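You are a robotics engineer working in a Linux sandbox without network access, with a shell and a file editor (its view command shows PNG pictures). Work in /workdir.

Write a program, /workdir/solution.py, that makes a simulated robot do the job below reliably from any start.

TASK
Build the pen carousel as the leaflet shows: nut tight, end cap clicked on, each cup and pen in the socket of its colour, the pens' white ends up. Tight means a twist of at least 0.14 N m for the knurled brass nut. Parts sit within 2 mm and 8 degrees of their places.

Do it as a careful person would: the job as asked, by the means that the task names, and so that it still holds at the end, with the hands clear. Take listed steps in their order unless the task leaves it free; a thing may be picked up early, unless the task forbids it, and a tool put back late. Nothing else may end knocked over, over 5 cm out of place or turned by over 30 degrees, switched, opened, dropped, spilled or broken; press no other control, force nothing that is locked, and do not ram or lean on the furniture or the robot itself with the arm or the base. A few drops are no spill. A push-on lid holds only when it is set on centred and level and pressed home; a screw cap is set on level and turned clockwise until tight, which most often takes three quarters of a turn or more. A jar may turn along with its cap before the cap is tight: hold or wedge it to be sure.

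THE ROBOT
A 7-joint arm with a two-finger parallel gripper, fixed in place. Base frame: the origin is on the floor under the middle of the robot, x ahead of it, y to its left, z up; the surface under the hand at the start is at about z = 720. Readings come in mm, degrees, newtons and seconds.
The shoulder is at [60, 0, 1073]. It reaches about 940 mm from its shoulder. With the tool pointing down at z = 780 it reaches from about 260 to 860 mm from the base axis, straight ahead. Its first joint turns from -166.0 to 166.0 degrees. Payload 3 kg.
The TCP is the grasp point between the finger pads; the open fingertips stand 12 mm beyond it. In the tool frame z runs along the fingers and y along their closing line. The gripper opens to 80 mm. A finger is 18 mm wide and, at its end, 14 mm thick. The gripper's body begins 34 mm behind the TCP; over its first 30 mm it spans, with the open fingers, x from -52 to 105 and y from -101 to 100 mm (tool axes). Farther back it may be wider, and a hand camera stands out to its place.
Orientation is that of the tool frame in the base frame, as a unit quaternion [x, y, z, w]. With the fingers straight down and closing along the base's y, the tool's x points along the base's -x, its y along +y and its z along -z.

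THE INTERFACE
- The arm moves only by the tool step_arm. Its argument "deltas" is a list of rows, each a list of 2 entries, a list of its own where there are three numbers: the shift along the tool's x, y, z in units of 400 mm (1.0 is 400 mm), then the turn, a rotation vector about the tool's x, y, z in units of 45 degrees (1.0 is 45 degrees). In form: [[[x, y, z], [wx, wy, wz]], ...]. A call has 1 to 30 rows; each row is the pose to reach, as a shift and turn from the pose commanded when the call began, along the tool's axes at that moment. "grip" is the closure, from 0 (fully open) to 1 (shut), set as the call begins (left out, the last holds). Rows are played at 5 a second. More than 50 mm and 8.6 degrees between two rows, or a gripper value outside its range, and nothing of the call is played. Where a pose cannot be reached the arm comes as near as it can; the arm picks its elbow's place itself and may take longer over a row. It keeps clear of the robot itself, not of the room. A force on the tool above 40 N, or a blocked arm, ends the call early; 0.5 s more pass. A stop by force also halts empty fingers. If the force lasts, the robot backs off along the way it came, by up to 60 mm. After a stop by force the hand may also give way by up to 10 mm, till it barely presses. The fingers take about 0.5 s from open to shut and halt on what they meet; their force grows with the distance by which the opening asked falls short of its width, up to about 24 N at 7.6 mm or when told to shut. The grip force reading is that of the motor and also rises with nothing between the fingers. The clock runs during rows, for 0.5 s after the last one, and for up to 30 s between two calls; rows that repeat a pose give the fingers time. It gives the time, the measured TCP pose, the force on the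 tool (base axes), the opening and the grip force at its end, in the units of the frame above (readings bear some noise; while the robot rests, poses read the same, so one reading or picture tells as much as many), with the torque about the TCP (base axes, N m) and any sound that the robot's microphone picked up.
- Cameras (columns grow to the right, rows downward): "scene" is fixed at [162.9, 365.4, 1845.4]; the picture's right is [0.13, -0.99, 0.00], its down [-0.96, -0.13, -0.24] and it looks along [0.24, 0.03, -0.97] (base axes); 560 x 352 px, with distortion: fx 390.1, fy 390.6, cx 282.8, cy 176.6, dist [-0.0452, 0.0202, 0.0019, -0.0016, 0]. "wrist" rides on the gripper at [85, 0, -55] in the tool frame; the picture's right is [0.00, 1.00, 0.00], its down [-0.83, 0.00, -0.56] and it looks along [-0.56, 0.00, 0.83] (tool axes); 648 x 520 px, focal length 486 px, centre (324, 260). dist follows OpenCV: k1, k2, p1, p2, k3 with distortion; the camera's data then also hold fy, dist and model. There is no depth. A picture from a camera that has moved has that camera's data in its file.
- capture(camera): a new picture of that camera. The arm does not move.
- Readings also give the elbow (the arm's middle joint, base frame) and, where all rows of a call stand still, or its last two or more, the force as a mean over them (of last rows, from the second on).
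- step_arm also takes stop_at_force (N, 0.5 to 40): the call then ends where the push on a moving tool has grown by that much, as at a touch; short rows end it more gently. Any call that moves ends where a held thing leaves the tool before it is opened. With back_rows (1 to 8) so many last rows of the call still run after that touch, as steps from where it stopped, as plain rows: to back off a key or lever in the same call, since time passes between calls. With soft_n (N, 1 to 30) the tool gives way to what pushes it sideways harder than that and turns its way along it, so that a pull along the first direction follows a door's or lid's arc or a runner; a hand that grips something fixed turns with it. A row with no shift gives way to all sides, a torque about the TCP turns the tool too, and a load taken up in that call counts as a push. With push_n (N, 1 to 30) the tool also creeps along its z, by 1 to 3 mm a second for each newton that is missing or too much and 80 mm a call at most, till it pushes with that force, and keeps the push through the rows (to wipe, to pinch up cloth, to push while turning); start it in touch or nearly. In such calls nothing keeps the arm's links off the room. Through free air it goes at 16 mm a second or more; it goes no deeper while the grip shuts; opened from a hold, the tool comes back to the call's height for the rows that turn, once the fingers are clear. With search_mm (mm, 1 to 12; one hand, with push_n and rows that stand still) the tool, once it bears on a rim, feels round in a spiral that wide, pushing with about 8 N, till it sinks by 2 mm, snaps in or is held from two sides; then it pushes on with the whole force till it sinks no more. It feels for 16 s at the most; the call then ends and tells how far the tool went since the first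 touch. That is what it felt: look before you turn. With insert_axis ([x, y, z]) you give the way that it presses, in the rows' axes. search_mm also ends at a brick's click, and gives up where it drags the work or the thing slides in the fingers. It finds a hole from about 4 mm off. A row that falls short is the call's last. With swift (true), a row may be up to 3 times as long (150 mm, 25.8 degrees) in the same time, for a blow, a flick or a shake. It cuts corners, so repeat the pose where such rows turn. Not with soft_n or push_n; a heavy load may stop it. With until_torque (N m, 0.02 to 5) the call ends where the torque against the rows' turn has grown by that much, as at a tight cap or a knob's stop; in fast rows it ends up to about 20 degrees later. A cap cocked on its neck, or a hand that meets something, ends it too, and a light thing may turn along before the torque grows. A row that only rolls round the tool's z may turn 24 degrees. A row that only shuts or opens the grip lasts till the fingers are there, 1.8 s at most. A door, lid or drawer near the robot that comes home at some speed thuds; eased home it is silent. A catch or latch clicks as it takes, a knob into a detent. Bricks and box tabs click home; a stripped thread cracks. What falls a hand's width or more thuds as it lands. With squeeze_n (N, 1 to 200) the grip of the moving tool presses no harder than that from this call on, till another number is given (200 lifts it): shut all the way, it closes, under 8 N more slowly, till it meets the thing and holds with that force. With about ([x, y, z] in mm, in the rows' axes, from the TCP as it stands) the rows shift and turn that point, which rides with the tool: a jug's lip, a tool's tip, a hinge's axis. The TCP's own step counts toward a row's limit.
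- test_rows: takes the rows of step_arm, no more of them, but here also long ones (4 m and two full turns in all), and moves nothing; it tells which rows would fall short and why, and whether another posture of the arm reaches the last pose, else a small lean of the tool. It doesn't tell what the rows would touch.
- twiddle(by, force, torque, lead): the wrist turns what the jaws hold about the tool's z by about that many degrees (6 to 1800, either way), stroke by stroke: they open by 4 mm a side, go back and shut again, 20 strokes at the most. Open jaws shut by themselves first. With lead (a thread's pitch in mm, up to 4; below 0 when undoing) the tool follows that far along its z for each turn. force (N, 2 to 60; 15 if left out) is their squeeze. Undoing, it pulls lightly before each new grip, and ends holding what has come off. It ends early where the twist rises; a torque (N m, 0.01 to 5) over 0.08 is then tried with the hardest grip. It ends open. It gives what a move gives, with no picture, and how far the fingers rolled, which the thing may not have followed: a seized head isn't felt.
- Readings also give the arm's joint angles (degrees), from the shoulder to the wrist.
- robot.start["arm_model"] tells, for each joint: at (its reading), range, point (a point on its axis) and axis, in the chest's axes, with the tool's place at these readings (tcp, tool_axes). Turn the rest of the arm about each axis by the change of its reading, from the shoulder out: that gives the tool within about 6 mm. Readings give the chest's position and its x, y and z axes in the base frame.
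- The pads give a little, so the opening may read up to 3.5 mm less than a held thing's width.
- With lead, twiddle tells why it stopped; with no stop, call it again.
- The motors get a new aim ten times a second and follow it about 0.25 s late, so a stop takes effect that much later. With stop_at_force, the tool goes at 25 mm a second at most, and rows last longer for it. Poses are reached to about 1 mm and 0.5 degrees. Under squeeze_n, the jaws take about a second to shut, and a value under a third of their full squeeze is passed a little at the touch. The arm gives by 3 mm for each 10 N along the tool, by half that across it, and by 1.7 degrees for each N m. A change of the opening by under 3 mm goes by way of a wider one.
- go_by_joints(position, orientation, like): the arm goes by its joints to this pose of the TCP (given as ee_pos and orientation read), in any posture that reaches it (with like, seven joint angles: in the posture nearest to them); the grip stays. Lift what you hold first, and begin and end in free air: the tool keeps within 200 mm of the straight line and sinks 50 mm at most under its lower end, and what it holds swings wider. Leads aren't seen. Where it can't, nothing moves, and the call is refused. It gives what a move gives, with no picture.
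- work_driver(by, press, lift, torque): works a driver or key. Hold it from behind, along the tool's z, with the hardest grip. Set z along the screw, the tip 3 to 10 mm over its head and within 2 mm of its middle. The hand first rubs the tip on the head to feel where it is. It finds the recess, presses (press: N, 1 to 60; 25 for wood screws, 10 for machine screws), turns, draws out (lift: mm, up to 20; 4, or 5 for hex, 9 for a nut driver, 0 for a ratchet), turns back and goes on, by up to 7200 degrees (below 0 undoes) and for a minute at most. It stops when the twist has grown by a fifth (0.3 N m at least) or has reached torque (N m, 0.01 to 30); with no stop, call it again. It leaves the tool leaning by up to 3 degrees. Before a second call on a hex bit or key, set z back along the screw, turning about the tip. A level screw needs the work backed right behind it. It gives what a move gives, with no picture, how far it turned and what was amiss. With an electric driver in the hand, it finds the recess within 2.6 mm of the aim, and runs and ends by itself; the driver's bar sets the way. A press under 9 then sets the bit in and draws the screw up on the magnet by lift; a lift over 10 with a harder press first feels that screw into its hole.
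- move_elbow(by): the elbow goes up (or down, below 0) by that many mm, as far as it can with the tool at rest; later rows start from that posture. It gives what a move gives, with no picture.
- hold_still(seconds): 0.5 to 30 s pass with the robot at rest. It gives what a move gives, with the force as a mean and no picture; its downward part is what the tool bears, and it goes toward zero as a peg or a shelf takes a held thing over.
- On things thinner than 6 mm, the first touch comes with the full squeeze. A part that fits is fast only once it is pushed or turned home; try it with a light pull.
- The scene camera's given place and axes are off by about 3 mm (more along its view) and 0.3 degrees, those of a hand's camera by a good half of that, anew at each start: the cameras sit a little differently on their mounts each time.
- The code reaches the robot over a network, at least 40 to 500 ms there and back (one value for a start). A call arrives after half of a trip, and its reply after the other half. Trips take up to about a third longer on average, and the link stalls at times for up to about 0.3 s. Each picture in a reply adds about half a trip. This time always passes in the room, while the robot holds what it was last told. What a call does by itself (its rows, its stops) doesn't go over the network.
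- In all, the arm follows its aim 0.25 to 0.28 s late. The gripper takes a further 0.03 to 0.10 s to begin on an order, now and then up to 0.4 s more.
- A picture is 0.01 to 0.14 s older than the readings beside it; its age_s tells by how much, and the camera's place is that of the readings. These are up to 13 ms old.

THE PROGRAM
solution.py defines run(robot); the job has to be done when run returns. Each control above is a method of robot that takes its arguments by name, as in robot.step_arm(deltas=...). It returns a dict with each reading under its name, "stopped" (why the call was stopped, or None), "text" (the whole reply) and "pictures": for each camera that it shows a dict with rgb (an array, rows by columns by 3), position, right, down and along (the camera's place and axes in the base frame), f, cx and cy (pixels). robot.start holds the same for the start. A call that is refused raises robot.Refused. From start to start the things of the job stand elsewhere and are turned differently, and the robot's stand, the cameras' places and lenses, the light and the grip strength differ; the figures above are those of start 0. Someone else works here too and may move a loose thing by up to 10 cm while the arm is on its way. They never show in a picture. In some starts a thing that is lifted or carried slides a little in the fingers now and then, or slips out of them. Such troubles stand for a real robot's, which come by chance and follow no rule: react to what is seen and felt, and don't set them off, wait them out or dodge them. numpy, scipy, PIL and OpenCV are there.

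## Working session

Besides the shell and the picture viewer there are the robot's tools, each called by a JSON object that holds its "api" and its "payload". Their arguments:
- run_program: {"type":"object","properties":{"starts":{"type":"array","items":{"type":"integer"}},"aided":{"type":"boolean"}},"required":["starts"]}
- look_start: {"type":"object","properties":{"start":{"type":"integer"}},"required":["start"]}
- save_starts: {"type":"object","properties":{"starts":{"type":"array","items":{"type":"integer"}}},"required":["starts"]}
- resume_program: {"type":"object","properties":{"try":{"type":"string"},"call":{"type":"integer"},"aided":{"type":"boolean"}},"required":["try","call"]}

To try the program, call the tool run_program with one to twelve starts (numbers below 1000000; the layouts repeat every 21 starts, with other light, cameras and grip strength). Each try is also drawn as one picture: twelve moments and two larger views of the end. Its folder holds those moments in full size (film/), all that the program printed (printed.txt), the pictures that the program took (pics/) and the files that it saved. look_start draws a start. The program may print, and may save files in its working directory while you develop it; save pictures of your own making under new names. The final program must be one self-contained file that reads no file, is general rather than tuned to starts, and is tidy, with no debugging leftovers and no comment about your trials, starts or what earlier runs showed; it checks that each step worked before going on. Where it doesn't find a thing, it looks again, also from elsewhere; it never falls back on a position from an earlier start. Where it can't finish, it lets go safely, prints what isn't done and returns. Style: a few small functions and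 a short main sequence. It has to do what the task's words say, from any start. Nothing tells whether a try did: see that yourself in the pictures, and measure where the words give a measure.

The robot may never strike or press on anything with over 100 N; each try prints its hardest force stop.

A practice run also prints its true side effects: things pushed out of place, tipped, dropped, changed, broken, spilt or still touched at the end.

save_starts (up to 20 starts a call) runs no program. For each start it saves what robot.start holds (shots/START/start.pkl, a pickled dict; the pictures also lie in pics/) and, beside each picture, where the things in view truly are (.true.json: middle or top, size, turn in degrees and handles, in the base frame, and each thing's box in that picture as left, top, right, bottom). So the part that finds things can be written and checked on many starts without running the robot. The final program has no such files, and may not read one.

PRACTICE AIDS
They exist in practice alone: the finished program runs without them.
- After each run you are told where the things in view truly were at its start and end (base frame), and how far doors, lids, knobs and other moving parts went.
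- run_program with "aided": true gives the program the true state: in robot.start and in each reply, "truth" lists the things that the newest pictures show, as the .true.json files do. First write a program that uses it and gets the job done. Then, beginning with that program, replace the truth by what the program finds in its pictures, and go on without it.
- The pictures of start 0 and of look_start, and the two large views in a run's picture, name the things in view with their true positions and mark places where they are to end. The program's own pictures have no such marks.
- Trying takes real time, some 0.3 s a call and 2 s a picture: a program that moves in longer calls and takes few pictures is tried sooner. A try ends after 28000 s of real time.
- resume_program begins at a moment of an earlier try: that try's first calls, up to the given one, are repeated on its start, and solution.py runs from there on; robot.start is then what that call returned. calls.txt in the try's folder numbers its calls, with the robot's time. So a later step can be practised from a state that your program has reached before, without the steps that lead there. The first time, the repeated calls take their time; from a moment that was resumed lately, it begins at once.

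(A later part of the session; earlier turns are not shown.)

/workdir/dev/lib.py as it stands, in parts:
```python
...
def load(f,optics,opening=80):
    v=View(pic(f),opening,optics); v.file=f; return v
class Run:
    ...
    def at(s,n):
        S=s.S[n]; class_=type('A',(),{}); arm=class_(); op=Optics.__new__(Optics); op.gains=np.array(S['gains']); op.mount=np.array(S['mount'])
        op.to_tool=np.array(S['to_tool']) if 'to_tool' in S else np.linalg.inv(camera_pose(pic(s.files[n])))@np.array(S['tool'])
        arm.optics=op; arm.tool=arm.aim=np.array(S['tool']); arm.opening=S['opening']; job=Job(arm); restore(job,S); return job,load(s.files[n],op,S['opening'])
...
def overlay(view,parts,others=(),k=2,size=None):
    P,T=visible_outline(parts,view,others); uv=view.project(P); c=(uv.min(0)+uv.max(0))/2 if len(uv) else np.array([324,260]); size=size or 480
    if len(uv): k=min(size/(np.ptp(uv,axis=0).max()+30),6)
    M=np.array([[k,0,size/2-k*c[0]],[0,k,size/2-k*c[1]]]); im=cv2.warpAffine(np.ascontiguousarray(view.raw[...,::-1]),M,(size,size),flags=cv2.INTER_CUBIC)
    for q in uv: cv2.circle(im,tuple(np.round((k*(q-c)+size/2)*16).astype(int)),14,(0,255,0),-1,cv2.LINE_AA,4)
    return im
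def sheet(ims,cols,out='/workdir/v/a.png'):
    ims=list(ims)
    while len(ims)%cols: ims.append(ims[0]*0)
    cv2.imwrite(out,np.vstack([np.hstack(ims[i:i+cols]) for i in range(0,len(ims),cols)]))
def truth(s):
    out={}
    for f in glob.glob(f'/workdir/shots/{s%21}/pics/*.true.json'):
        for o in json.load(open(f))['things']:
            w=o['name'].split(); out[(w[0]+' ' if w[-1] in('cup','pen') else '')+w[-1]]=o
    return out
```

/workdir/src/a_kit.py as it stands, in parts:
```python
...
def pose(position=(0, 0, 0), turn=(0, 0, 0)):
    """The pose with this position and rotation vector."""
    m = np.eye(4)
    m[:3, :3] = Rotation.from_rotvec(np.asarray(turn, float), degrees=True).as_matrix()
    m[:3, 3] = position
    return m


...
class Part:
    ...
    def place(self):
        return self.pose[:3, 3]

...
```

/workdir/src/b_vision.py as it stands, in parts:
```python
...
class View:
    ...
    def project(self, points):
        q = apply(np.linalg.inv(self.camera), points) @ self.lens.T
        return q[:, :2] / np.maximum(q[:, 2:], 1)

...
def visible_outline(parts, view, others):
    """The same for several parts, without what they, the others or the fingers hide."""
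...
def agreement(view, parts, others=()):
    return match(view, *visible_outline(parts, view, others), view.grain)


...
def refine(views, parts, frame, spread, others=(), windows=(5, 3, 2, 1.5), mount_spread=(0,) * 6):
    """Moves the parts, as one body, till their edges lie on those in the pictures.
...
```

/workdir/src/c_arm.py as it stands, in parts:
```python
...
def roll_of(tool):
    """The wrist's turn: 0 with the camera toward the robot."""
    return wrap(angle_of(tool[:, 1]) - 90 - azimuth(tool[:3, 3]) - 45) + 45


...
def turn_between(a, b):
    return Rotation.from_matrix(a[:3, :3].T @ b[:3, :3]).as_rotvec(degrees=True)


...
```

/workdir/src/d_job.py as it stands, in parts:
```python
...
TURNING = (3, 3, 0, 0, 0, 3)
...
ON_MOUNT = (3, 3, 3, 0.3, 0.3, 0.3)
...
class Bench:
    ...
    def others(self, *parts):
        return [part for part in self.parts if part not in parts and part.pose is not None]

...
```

View /workdir/v/a.png

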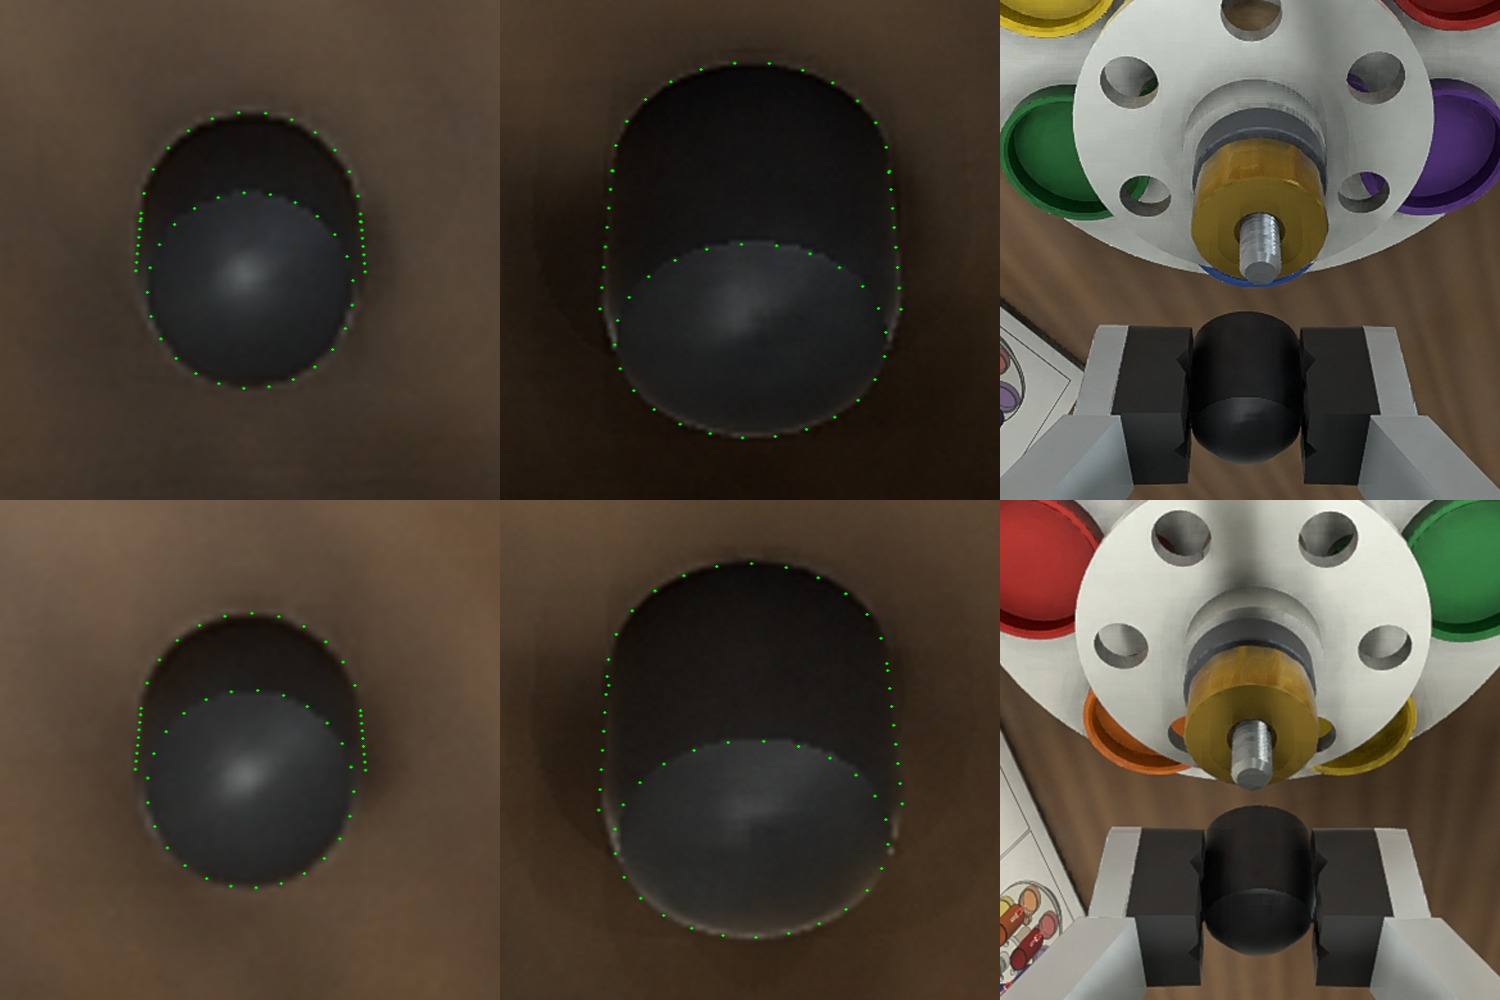

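```bash
cd /workdir/dev; export OMP_NUM_THREADS=1; sed -n '/ > fit  turntable/,/> put_down/p' ../runs/014_start4/log.txt | head -56| cut -c1-260; grep -n "calibrate" ../runs/014_start*/log.txt;  sed -n '/ > fit  collar/,/! fit/p' ../runs/014_start9/log.txt | head -16| cut -c1-260
```

```text
  62 > fit  turntable[588.3 314.1 720. ]-179.1 t=147
  62  > pick  turntable[588.3 314.1 720. ]-179.1 t=147
  63    test None
  63   < first_in_reach  = [588.3 314.1 789. ]roll0tilt-0.0 clear 40.0 
  64   . step3  [576.8, 73.9, 923.9] F[0.6, 0.1, -0.2] w53.7 
  65   . step8 {'grip': 0.0} [586.8, 312.7, 924.7] F[0.7, 0.2, 0.2] w79.9 
  66   PIC
  66   < locate turntable[588.5 315.  720. ]-179.3 = True  [0.86]
  67   . step5 {'grip': 0.57} [587.4, 313.8, 812.7] F[-0.3, -0.3, -0.3] w33.9 
  68   PIC
  69    . step2  [589.3, 315.1, 806.8] F[0.7, -0.4, 1.0] w33.9 
  70    . step5 {'stop_at_force': 8} [589.3, 315.2, 791.6] F[-0.1, 0.2, -0.4] w33.9 
  71    . step3 {'stop_at_force': 5} [589.9, 316.0, 789.0] F[-0.2, -0.4, -0.1] w33.9 
  72    . step1 {'grip': 1.0} [589.9, 316.0, 788.9] F[-0.6, -0.3, -0.5] w21.8 
  72   < take turntable[589.4 315.7 720. ]-179.2 = True  [0.7]
  72  < pick turntable[589.4 315.7 720. ]-179.2 = None  
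  72  > insert  t=161
  73     test None
  73    < first_in_reach  = [576.1  74.5 816. ]roll-1tilt-0.1 clear 28.7 
  73   < best_turn  = 157.50  
  74   . step6  [589.2, 316.0, 952.2] F[0.6, -0.6, -2.4] w21.8 
  75   . step8  [576.8, 74.1, 951.0] F[1.1, -0.1, -2.0] w21.6 
  76   . step3  [576.1, 74.6, 931.7] F[-0.2, 1.0, -2.3] w21.6 
  77   PIC
  77   < measure_held  = True in_tool [ 0.55  0.05 74.76] axis [2.6 0.1] [0.35, 0.58]
  78   . step3  [579.4, 74.1, 929.3] F[0.6, -0.2, -2.5] w21.6 
  79   PIC
  79   < measure_held  = True in_tool [ 0.52  0.48 74.8 ] axis [ 3.  -0.2] [0.6, 0.6]
  80   . step4 {'stop_at_force': 7} [579.6, 74.5, 926.1] F[0.3, 0.3, -3.1] w21.6 
  81   . step15 {'stop_at_force': 7} [580.1, 74.3, 915.5] F[0.7, -2.6, -2.0] w21.6 
  82    . step30 {'stop_at_force': 9} [578.9, 73.6, 872.0] F[-2.9, -4.1, -0.6] w21.6 stopped in row 17: touch
  83    . step30 {'stop_at_force': 5} [578.9, 73.7, 872.0] F[-2.3, -3.5, -2.0] w21.6 stopped in row 2: touch
  83   < lower  = False  
  84   . step4  [578.8, 74.4, 928.8] F[0.4, 0.1, -2.9] w21.6 
  85   . step2  [580.3, 74.7, 928.4] F[-0.5, 0.4, -3.0] w21.6 
  86   PIC
  86   < measure_held  = True in_tool [ 0.86  0.3  73.86] axis [ 3.5 -0.1] [0.59, 0.59]
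  87   . step4 {'stop_at_force': 7} [581.1, 75.4, 924.1] F[0.5, 0.3, -3.2] w21.6 
  88   . step15 {'stop_at_force': 7} [579.9, 74.6, 915.1] F[-0.7, -0.9, -1.9] w21.6 
  89    . step30 {'stop_at_force': 9} [579.8, 74.3, 885.9] F[-1.8, -3.1, -2.5] w21.6 stopped in row 12: touch
  90    . step30 {'stop_at_force': 5} [579.8, 74.2, 885.8] F[-2.0, -2.2, -1.6] w21.6 stopped in row 4: touch
  90   < lower  = False  
  91   . step3  [580.2, 75.2, 927.1] F[-0.4, 0.0, -2.2] w21.6 
  92   . step2  [581.1, 74.5, 927.0] F[0.2, 0.2, -2.6] w21.6 
  93   PIC
  93   < measure_held  = True in_tool [ 0.79  0.2  74.07] axis [3.7 0.1] [0.59, 0.59]
  94   . step3 {'stop_at_force': 7} [581.0, 75.0, 924.0] F[-0.2, 0.1, -3.1] w21.6 
  95   . step15 {'stop_at_force': 7} [580.6, 75.0, 914.2] F[-0.8, -2.0, -1.5] w21.6 
  96    . step30 {'stop_at_force': 9} [580.4, 74.5, 894.1] F[-0.8, -1.5, -1.2] w21.6 stopped in row 10: touch
  97    . step30 {'stop_at_force': 5} [580.4, 74.5, 894.2] F[-1.1, -0.8, -1.5] w21.6 stopped in row 4: touch
  97   < lower  = False  
  98   . step3  [579.8, 76.1, 928.0] F[-0.2, 0.4, -1.8] w21.6 
  99   . step2  [581.1, 75.3, 928.1] F[0.0, 0.3, -2.3] w21.6 
 100   PIC
 100   < measure_held  = True in_tool [ 1.14  0.21 73.84] axis [ 4.4 -0. ] [0.57, 0.57]
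 101   . step4 {'stop_at_force': 7} [581.2, 75.3, 923.8] F[0.1, -0.9, -2.6] w21.6 
../runs/014_start0/log.txt:42:  37  < calibrate  = None [ 1.01  1.62 -0.2  -0.32 -0.03 -0.05] [0.89, 0.9, 0.86, 0.88]
../runs/014_start3/log.txt:43:  38  < calibrate  = None [-1.79  0.97 -0.29 -0.3   0.24 -0.44] [0.89, 0.89, 0.87, 0.88]
../runs/014_start4/log.txt:43:  38  < calibrate  = None [ 0.88  4.42  0.81  0.62 -0.13 -0.18] [0.88, 0.88, 0.84, 0.86]
../runs/014_start9/log.txt:81:  74  < calibrate  = None [-0.01  0.35  0.6   0.11  0.19  0.31] [0.87, 0.88, 0.86, 0.85]
 166 > fit  collar[303.8  19.4 720. ]0.0 t=306
 166  > pick  collar[303.8  19.4 720. ]0.0 t=306
 167    test row 8, 9, 10, 11, 12, 13, 14 (row 8: the arm would meet the robot's body; short by 4.0 mm and 0.0 degrees; another posture of the arm reaches the last
 168    test row 8, 9, 10, 11, 12, 13, 14 (row 8: the arm would meet the robot's body; short by 4.0 mm and 1.0 degrees; another posture of the arm reaches the last
 169    test row 8, 9, 10, 11, 12, 13, 14 (row 8: the arm would meet the robot's body; short by 4.0 mm and 1.0 degrees; another posture of the arm reaches the last
 170    test row 8, 9, 10, 11, 12, 13, 14 (row 8: the arm would meet the robot's body; short by 4.0 mm and 1.0 degrees; another posture of the arm reaches the last
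 171    test row 10, 11, 12, 13, 14, 15 (row 10: joint 2, 4 at its end (1 is at the shoulder); short by 9.0 mm and 2.0 degrees; another posture of the arm reaches 
 172    test row 11, 12, 13, 14, 15, 16 (row 11: joint 2, 4 at its end (1 is at the shoulder); short by 8.0 mm and 2.0 degrees; another posture of the arm reaches 
 173    test row 11, 12, 13, 14, 15, 16, 17 (row 11: the arm would meet the robot's body; short by 10.0 mm and 3.0 degrees; another posture of the arm reaches the 
 174    test row 12, 13, 14, 15, 16, 17, 18 (row 12: the arm would meet the robot's body; short by 13.0 mm and 4.0 degrees; another posture of the arm reaches the 
 175    test row 13, 14, 15, 16, 17, 18, 19 (row 13: the arm would meet the robot's body; short by 15.0 mm and 5.0 degrees; another posture of the arm reaches the 
 176    test row 8, 9, 10, 11, 12, 13, 14 (row 8: the arm would meet the robot's body; short by 4.0 mm and 0.0 degrees; another posture of the arm reaches the last
 177    test row 14, 15, 16, 17, 18, 19, 20 (row 14: the arm would meet the robot's body; short by 17.0 mm and 6.0 degrees; another posture of the arm reaches the 
 178    test row 8, 9, 10, 11, 12, 13, 14 (row 8: the arm would meet the robot's body; short by 4.0 mm and 1.0 degrees; another posture of the arm reaches the last
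 178    ! first_in_reach Trouble('no room for the hand')
 178   ! pick Trouble('no room for the hand')
```

```bash
cd /workdir/dev; export OMP_NUM_THREADS=1; cat > t4.py <<'E'
from lib import *
ims=[]
r=Run('014_start4'); N=sorted(r.files)
for n in (68,77,79,86,93,100):
    job,v=r.at(n); tt=job.turntable
    if n>70:
        it=np.array(r.S[N[N.index(n)+1]]['in_tool']); tt.pose=v.tool@it
    o=np.ascontiguousarray(v.raw[...,::-1]); P,T=visible_outline([tt],v,())
    for q in v.project(P): cv2.circle(o,tuple(np.round(q*16).astype(int)),14,(0,255,0),-1,cv2.LINE_AA,4)
    ims.append(o)
sheet(ims,3)
print(r.calls[166 if 0 else 81][2]['text'])
r=Run('014_start9'); print(r.calls[166][2]['text']);print(r.calls[164][2]['text'])
E
python3 t4.py; grep -v '^ *[0-9]* *\(\. \|test None\|PIC\)' ../runs/014_start9/log.txt | cut -c1-220 | head -14
```

```text
clock: 181.7
ee_pos: [578.9, 73.6, 872.0]
orientation: [-0.065, 0.998, -0.001, -0.024]
ft_force: [-2.9, -4.1, -0.6]
ft_torque: [-0.08, -0.04, 0.01]
gripper_width: 21.6
gripper_force: 39.0
joint angles: [-19.6, 17.4, 27.1, 130.4, -12.9, 37.5, 9.6]
elbow: [230.5, -19.1, 1351.0]
joints allow a turn about the tool's z of: [120.0, -250.0]
chest position: [-0.1, -0.2, 1072.8]
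chest axes: [[1.0, 0.0, 0.0], [0.0, 1.0, 0.0001], [0.0, -0.0001, 1.0]]
stopped in row 17: the force on the tool changed by as much as was asked; the commanded pose now lies on the row's line, as far along as the tool got
would fall short: row 8, 9, 10, 11, 12, 13, 14 (row 8: the arm would meet the robot's body; short by 4.0 mm and 0.0 degrees; another posture of the arm reaches the last pose)
clock: 305.8
ee_pos: [513.0, 259.0, 903.6]
orientation: [-0.476, 0.879, -0.001, 0.003]
ft_force: [0.3, -0.9, -0.2]
ft_torque: [0.02, 0.0, -0.01]
gripper_width: 44.7
gripper_force: 0.1
joint angles: [-19.4, 15.8, 48.6, 132.5, -19.5, 38.2, -13.3]
elbow: [208.3, 13.4, 1362.3]
joints allow a turn about the tool's z of: [140.0, -220.0]
chest position: [-0.0, 0.0, 1072.9]
chest axes: [[1.0, 0.0, 0.0], [0.0, 1.0, 0.0], [0.0, 0.0, 1.0]]
   0 > survey  t=0
  13  < identify  = []  
  25   < sort_pens  = True  
  25  < identify  = [collar]  
  43  < identify  = [collar]  
  61  < identify  = []  
  74  < calibrate  = None [-0.01  0.35  0.6   0.11  0.19  0.31] [0.87, 0.88, 0.86, 0.85]
  74 < survey  = None  
  74 > make_room  t=148
  74 < make_room  = None  
  74 > fit  bearing[371.1 381.6 720. ]0.0 t=148
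  74  > pick  bearing[371.1 381.6 720. ]0.0 t=148
  75   < first_in_reach  = [371.1 381.6 733.7]roll62tilt-0.0 clear 13.2 
  78   < locate bearing[370.6 382.3 720. ]0.0 = True  [0.91]
```

View /workdir/v/a.png

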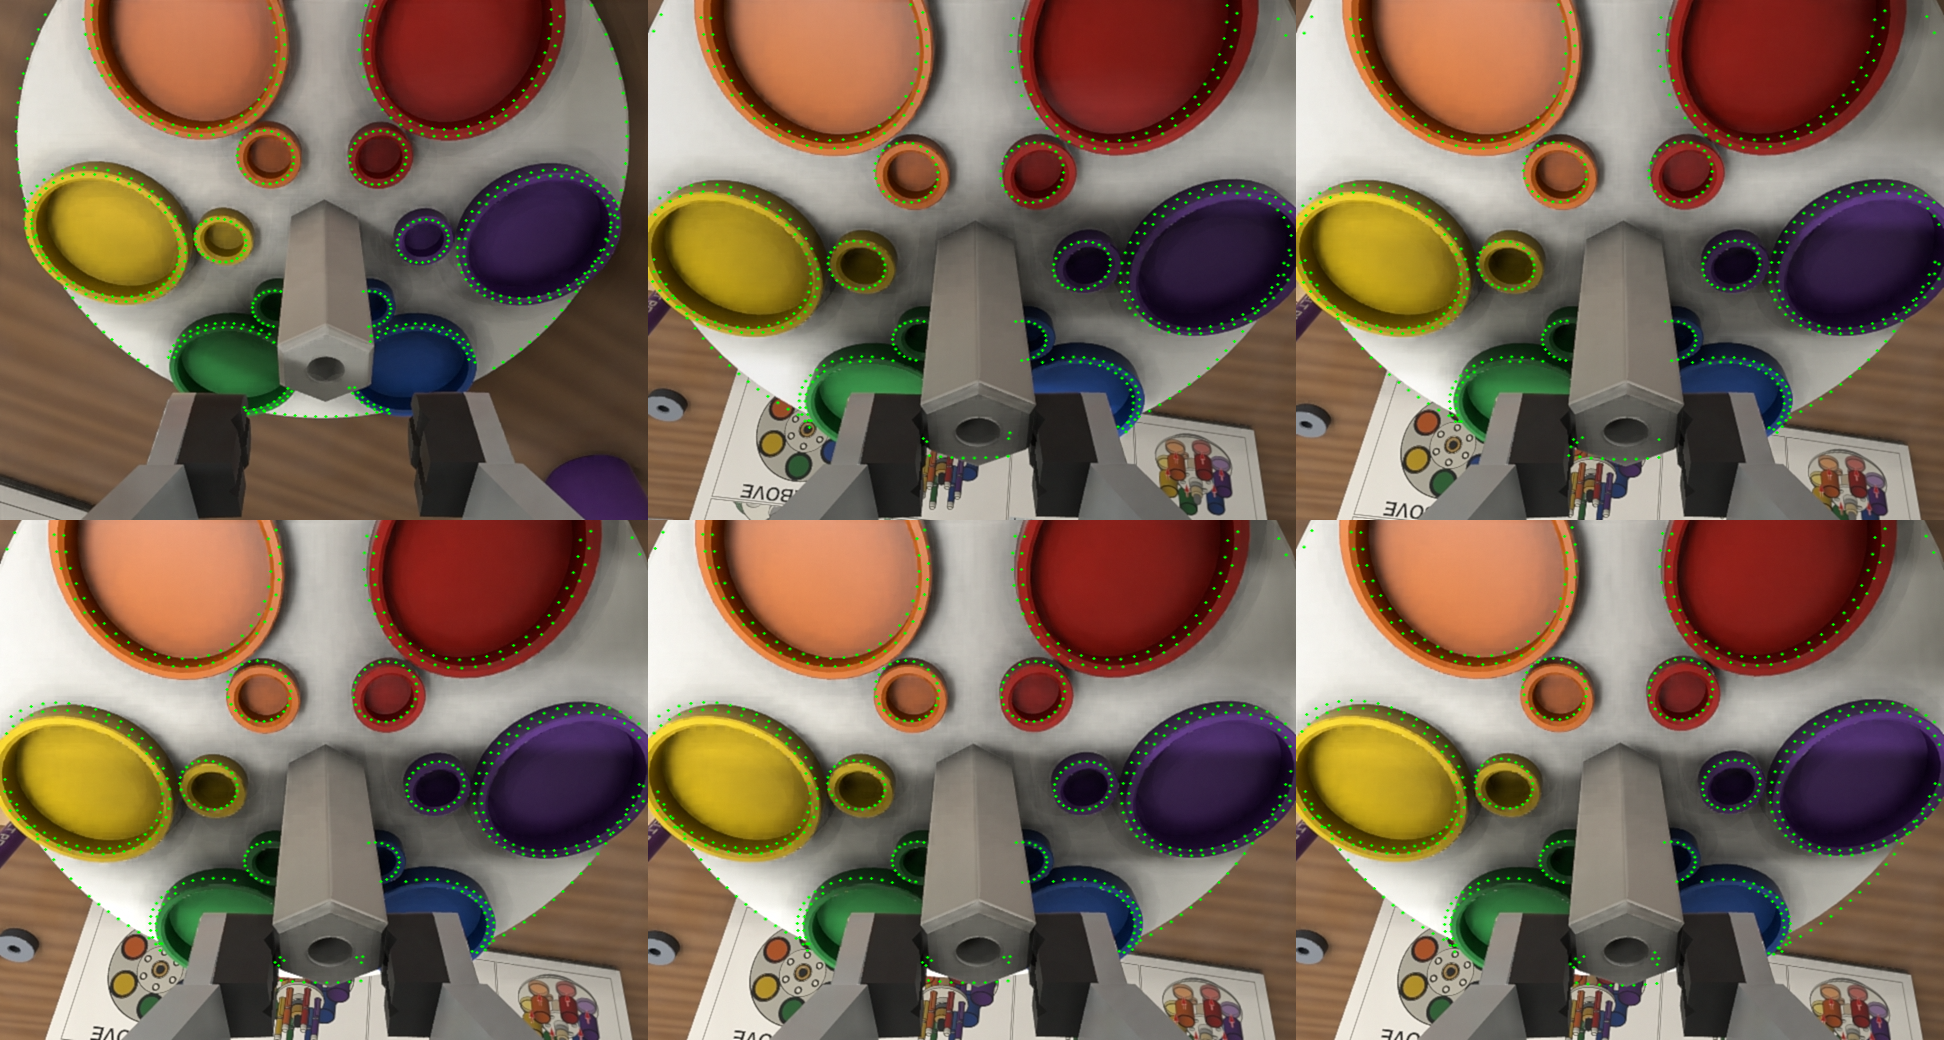

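```bash
cd /workdir/dev; export OMP_NUM_THREADS=1; cat ../runs/014_start4/pics/$(ls ../runs/014_start4/pics | grep wrist.json | sed -n 20p); echo; cat > t5.py <<'E'
from lib import *
for name in sys.argv[1:]:
    r=Run(name); N=sorted(r.files); t=truth(int(name.split('start')[1]))
    k=[i for i,n in enumerate(N) if np.any(r.S[n]['mount'])][0]; cal=N[k:k+4]
    h=[n for n in N if r.S[n]['held']=='turntable'][0]; near=N[N.index(h)-2:N.index(h)]
    job,_=r.at(near[0]); op=job.arm.optics; tt=job.turntable; oth=job.others(tt)
    vs=[load(r.files[n],op,r.S[n]['opening']) for n in cal+near]
    print(name,t['turntable']['centre'],tt.place.round(2),op.mount.round(2),[round(r.calls[n-1][2].get('age_s',0),2) for n in cal+near])
    p0=tt.pose.copy()
    for v in vs:
        tt.pose=p0.copy(); refine([v],[tt],tt.pose,(3,3,3,1,1,1),oth); d=np.linalg.inv(v.tool)@tt.pose@np.linalg.inv(p0)@v.tool
        print('  ',(tt.place-p0[:3,3]).round(2),turn_between(p0,tt.pose).round(2),round(agreement(v,[tt],oth),2),v.tool[:3,3].round(),round(roll_of(v.tool)))
    tt.pose=p0.copy(); refine(vs,[tt],tt.pose,TURNING,oth,(5,3,2,1.5),ON_MOUNT); print('  all',tt.place.round(2),op.mount.round(2))
    p0=tt.pose.copy()
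    for v in vs:
        tt.pose=p0.copy(); refine([v],[tt],tt.pose,(3,3,3,1,1,1),oth)
        print('  ',(tt.place-p0[:3,3]).round(2),turn_between(p0,tt.pose).round(2),round(agreement(v,[tt],oth),2))
E
python3 t5.py 014_start0 014_start3 014_start4 014_start9
```

```text
{"position": [499.6, 32.3, 931.7], "right": [-0.4996, 0.8663, -0.0039], "down": [0.7168, 0.4158, 0.5596], "along": [0.4864, 0.2769, -0.8287], "f": 485.8, "cx": 324.0, "cy": 260.0, "age_s": 0.043}
014_start0 [272.0, 718.0, 754.0] [273.18 717.97 720.  ] [ 1.01  1.62 -0.2  -0.32 -0.03 -0.05] [0, 0, 0, 0, 0, 0]
   [-0.09  0.1   0.12] [ 0.1  -0.29 -0.1 ] 0.9 [271. 709. 919.] -90
   [ 0.01  0.   -0.01] [ 0.16 -0.2   0.01] 0.89 [ 272.  708. 1010.] 0
   [ 0.13 -0.03  0.11] [ 0.22  0.04 -0.  ] 0.86 [273. 711. 895.] 90
   [0.04 0.14 0.59] [ 0.09  0.27 -0.  ] 0.87 [272. 710. 919.] 180
   [-0.2  -0.09  0.38] [ 0.28 -0.12 -0.04] 0.88 [274. 718. 923.] 21
   [-0.31 -0.18  0.07] [ 0.04  0.18 -0.06] 0.78 [274. 718. 812.] 21
  all [273.07 718.   720.  ] [ 0.07  1.88 -0.02 -0.26  0.24 -0.31]
   [-0.02  0.02  0.05] [ 0.01 -0.22 -0.07] 0.9
   [-0.02 -0.05 -0.1 ] [ 0.07 -0.27  0.05] 0.89
   [0.14 0.05 0.  ] [ 0.28 -0.03  0.02] 0.86
   [0.02 0.08 0.5 ] [0.15 0.34 0.03] 0.87
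   [-0.05 -0.05  0.25] [ 0.24 -0.2  -0.01] 0.88
   [-0.02 -0.04 -0.01] [ 0.01  0.08 -0.03] 0.78
014_start3 [286.0, 655.0, 754.0] [285.85 654.77 720.  ] [-1.79  0.97 -0.29 -0.3   0.24 -0.44] [0, 0, 0, 0, 0, 0]
   [-0.14  0.12  0.42] [0.15 0.16 0.03] 0.89 [287. 650. 920.] -90
   [ 0.01  0.06 -0.29] [-0.13  0.12 -0.01] 0.89 [ 286.  650. 1010.] 0
   [ 0.08 -0.03  0.04] [ 0.05  0.05 -0.02] 0.87 [286. 648. 894.] 90
   [-0.11  0.07  0.3 ] [ 0.06 -0.13 -0.  ] 0.88 [287. 650. 920.] 180
   [-0.24 -0.44  0.01] [0.03 0.11 0.06] 0.88 [285. 652. 923.] 15
   [ 0.18 -0.48  0.1 ] [-0.   -0.23 -0.04] 0.77 [285. 652. 813.] 16
  all [285.77 654.65 720.  ] [-2.08  1.52 -0.22 -0.19  0.42 -0.8 ]
   [-0.06  0.28  0.5 ] [0.25 0.22 0.01] 0.89
   [ 0.06  0.03 -0.25] [-0.22  0.2  -0.04] 0.89
   [0.04 0.04 0.14] [-0.03 -0.   -0.05] 0.87
   [-0.01  0.16  0.4 ] [ 0.11 -0.22 -0.03] 0.88
   [-0.22 -0.3   0.09] [-0.07  0.17  0.03] 0.88
   [ 0.1  -0.14  0.19] [-0.1  -0.17 -0.06] 0.77
014_start4 [588.0, 314.0, 754.0] [588.27 314.13 720.  ] [ 0.88  4.42  0.81  0.62 -0.13 -0.18] [0, 0, 0, 0, 0, 0]
   [0.34 0.33 0.8 ] [-0.39 -0.77 -0.35] 0.88 [588. 315. 920.] -90
   [-0.28  0.15  0.73] [ 0.69 -0.54 -0.3 ] 0.88 [ 589.  315. 1010.] 0
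   [-0.08 -0.02 -0.21] [-0.7  -1.08  0.22] 0.84 [588. 315. 895.] 90
   [-0.03  0.15  0.01] [ 0.05 -0.14  0.54] 0.85 [588. 316. 920.] 180
   [-0.24  0.77  1.13] [ 0.88 -0.42 -0.34] 0.87 [587. 313. 925.] 0
   [-0.43 -0.12  0.55] [-0.95  0.09  0.28] 0.62 [588. 314. 813.] 0
  all [588.23 314.28 720.  ] [ 0.7   3.57  0.65  0.51 -0.08 -0.25]
   [0.17 0.38 0.62] [-0.27 -0.73 -0.28] 0.88
   [-0.28 -0.13  0.53] [ 0.66 -0.42 -0.23] 0.88
   [-0.36  0.65  0.21] [ 0.04 -0.76  0.44] 0.86
   [ 0.23  0.24 -0.11] [ 0.1  -0.22  0.59] 0.85
   [-0.39  0.41  0.94] [ 0.84 -0.31 -0.27] 0.87
   [ 0.75  0.86 -0.27] [-0.15  0.29  0.27] 0.68
014_start9 [561.0, 491.0, 754.0] [560.8  490.69 720.  ] [-0.01  0.35  0.6   0.11  0.19  0.31] [0, 0, 0, 0, 0, 0]
   [-0.08  0.04  0.14] [-0.12 -0.18 -0.  ] 0.87 [562. 488. 920.] -90
   [ 0.04  0.04 -0.04] [ 0.13 -0.26  0.02] 0.88 [ 562.  488. 1010.] 0
   [ 0.09 -0.14  0.25] [ 0.14  0.18 -0.03] 0.86 [562. 487. 895.] 90
   [0.18 0.19 0.52] [0.15 0.51 0.1 ] 0.85 [561. 487. 919.] 180
   [ 0.18  0.03 -0.02] [ 0.25 -0.09  0.02] 0.88 [559. 491. 924.] 47
   [ 0.16 -0.29  0.47] [ 0.11 -0.05 -0.01] 0.75 [561. 489. 812.] 47
  all [560.85 490.69 720.  ] [0.51 0.22 0.7  0.08 0.03 0.52]
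   [-0.07  0.03  0.04] [-0.09 -0.17  0.01] 0.87
   [ 0.09  0.09 -0.19] [ 0.12 -0.22  0.03] 0.88
   [ 0.01 -0.13  0.14] [ 0.1   0.19 -0.01] 0.86
   [0.14 0.15 0.41] [0.17 0.5  0.11] 0.85
   [ 0.12  0.09 -0.14] [ 0.25 -0.07  0.03] 0.88
   [ 0.06 -0.29  0.36] [ 0.08 -0.03  0.  ] 0.75
```

```bash
cd /workdir/dev; export OMP_NUM_THREADS=1; cat > t6.py <<'E'
from lib import *
name='014_start4'
r=Run(name); N=sorted(r.files); t=truth(int(name.split('start')[1]))
k=[i for i,n in enumerate(N) if np.any(r.S[n]['mount'])][0]; cal=N[k:k+4]
h=[n for n in N if r.S[n]['held']=='turntable'][0]; near=N[N.index(h)-2:N.index(h)]
job,_=r.at(near[0]); op=job.arm.optics; tt=job.turntable; oth=job.others(tt)
vs=[load(r.files[n],op,r.S[n]['opening']) for n in cal+near]
print(r.S[cal[0]]['mount'])
for n,v in zip(cal+near,vs): print(n,json.load(open(r.files[n][:-4]+'.json'))['age_s'],r.calls[n-2][2]['ee_pos'],r.calls[n-1][2].get('ee_pos'),v.tool[:3,3].round(1),r.calls[n-2][2]['orientation'],r.calls[n-1][2].get('orientation'))
sheet([overlay(v,[tt],oth,size=640) for v in vs],3)
E
python3 t6.py
```

```text
[-0.40306989710950736, 1.5448814261359718, 0.06930457301880139, 0.02794866615006626, 0.012343438428701866, 0.12336589898497609]
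29 0.02 [589.0, 315.2, 920.1] None [588.2 315.1 919.7] [0.492, 0.87, 0.0, 0.002] None
32 0.022 [588.7, 314.3, 1010.3] None [ 588.6  314.7 1010.1] [-0.265, 0.964, 0.001, 0.002] None
35 0.031 [588.0, 313.3, 894.9] None [587.7 314.6 895.1] [0.869, -0.495, 0.001, 0.0] None
38 0.021 [589.7, 314.9, 920.0] None [588.5 315.6 919.5] [0.965, 0.264, 0.002, -0.001] None
66 0.047 [586.8, 312.7, 924.7] None [586.8 313.  924.6] [-0.265, 0.964, 0.0, 0.002] None
68 0.02 [587.4, 313.8, 812.7] None [587.5 314.1 812.5] [-0.267, 0.964, 0.002, 0.0] None
```

View /workdir/v/a.png

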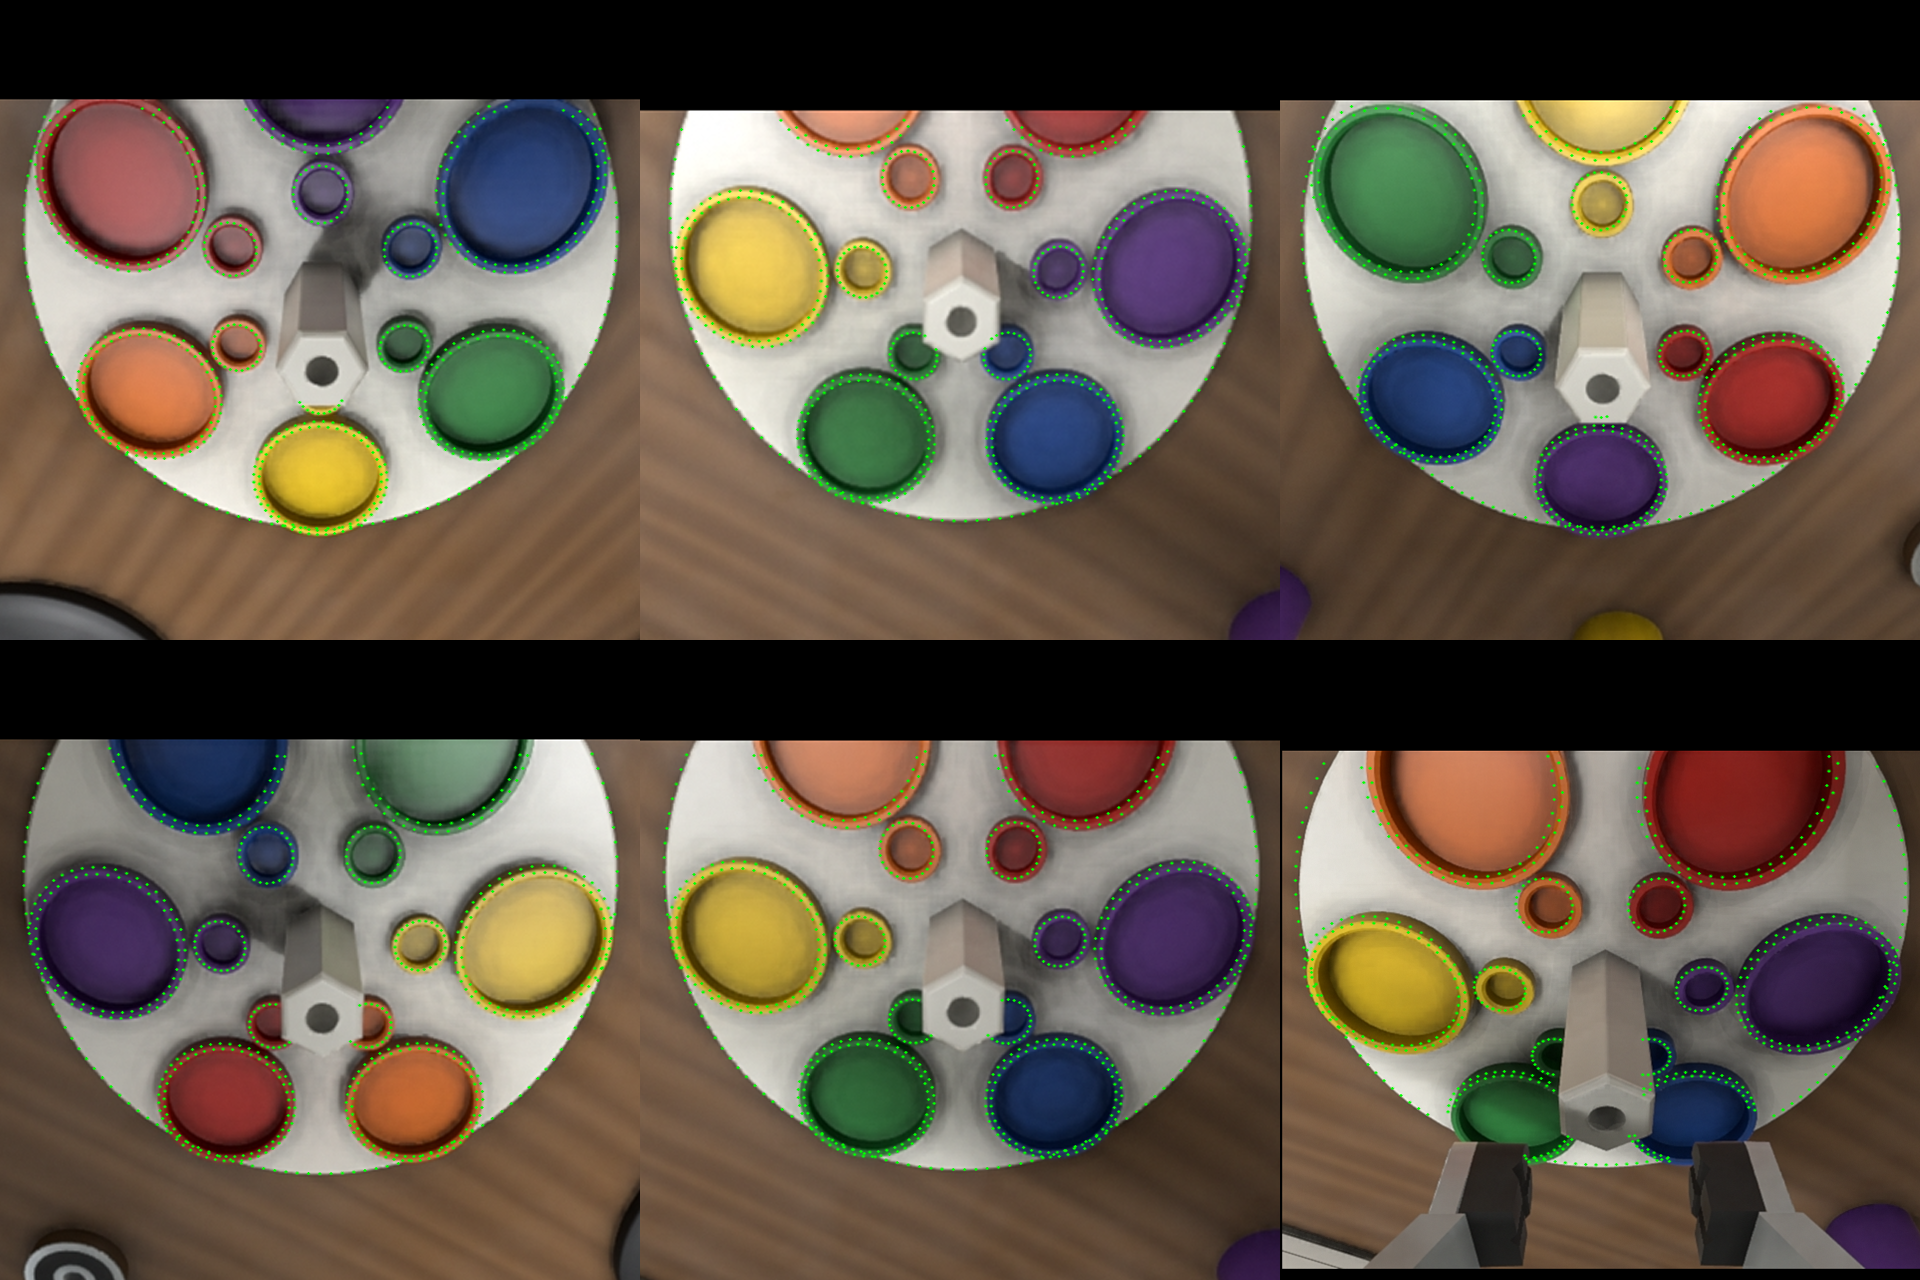

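```bash
cd /workdir/dev; export OMP_NUM_THREADS=1; sed -n '/> put_down/,/> search/p' ../runs/014_start4/log.txt | head -24| cut -c1-230; ls ../runs/014_start4/film | tail -3; python3 - <<'E'
from lib import *
r=Run('014_start4'); N=sorted(r.files); h=[n for n in N if r.S[n]['held']=='turntable'][-1]; k=N.index(h)
sheet([cv2.imread(r.files[n]) for n in N[k+1:k+4]],3)
E
```

```text
 119 > put_down  t=249
 120   test None
 120  < first_in_reach  = [431.3 257.7 793.6]roll-5tilt4.1 clear 40.0 
 121  . step3  [582.7, 76.4, 957.3] F[0.3, 0.1, -2.3] w21.6 
 122  . step8  [432.1, 259.1, 957.7] F[-0.3, -0.3, -2.1] w21.6 
 123  . step6  [432.8, 258.2, 814.7] F[-2.0, 0.2, 14.6] w22.0 
 124  . step15 {'stop_at_force': 4} [432.8, 258.1, 814.6] F[0.1, -0.2, -1.8] w22.0 stopped in row 2: touch
 125  . step1 {'grip': 0.6} [432.3, 257.4, 815.1] F[0.1, -0.1, 0.2] w32.1 
 126  . step4  [431.8, 256.5, 894.8] F[0.2, 0.4, 0.1] w32.0 
 126 < put_down  = None  
 126 > fit  turntable[427.5 254.4 720. ]179.9 t=260
 126  > pick  turntable[427.5 254.4 720. ]179.9 t=260
 127    test None
 127   < first_in_reach  = [427.5 254.4 789. ]roll-5tilt-0.0 clear 40.0 
 128   . step3  [431.6, 256.1, 924.5] F[0.2, -0.1, 0.5] w32.0 
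 129   . step3 {'grip': 0.0} [427.8, 252.3, 924.0] F[-0.9, -0.7, -0.5] w79.9 
 130   PIC
 130   < locate turntable[427.7 253.4 720. ]-179.6 = False  [0.29]
 130   > search  turntable[427.7 253.4 720. ]-179.6 t=264
09_308s.png
10_386s.png
11_451s.png
```

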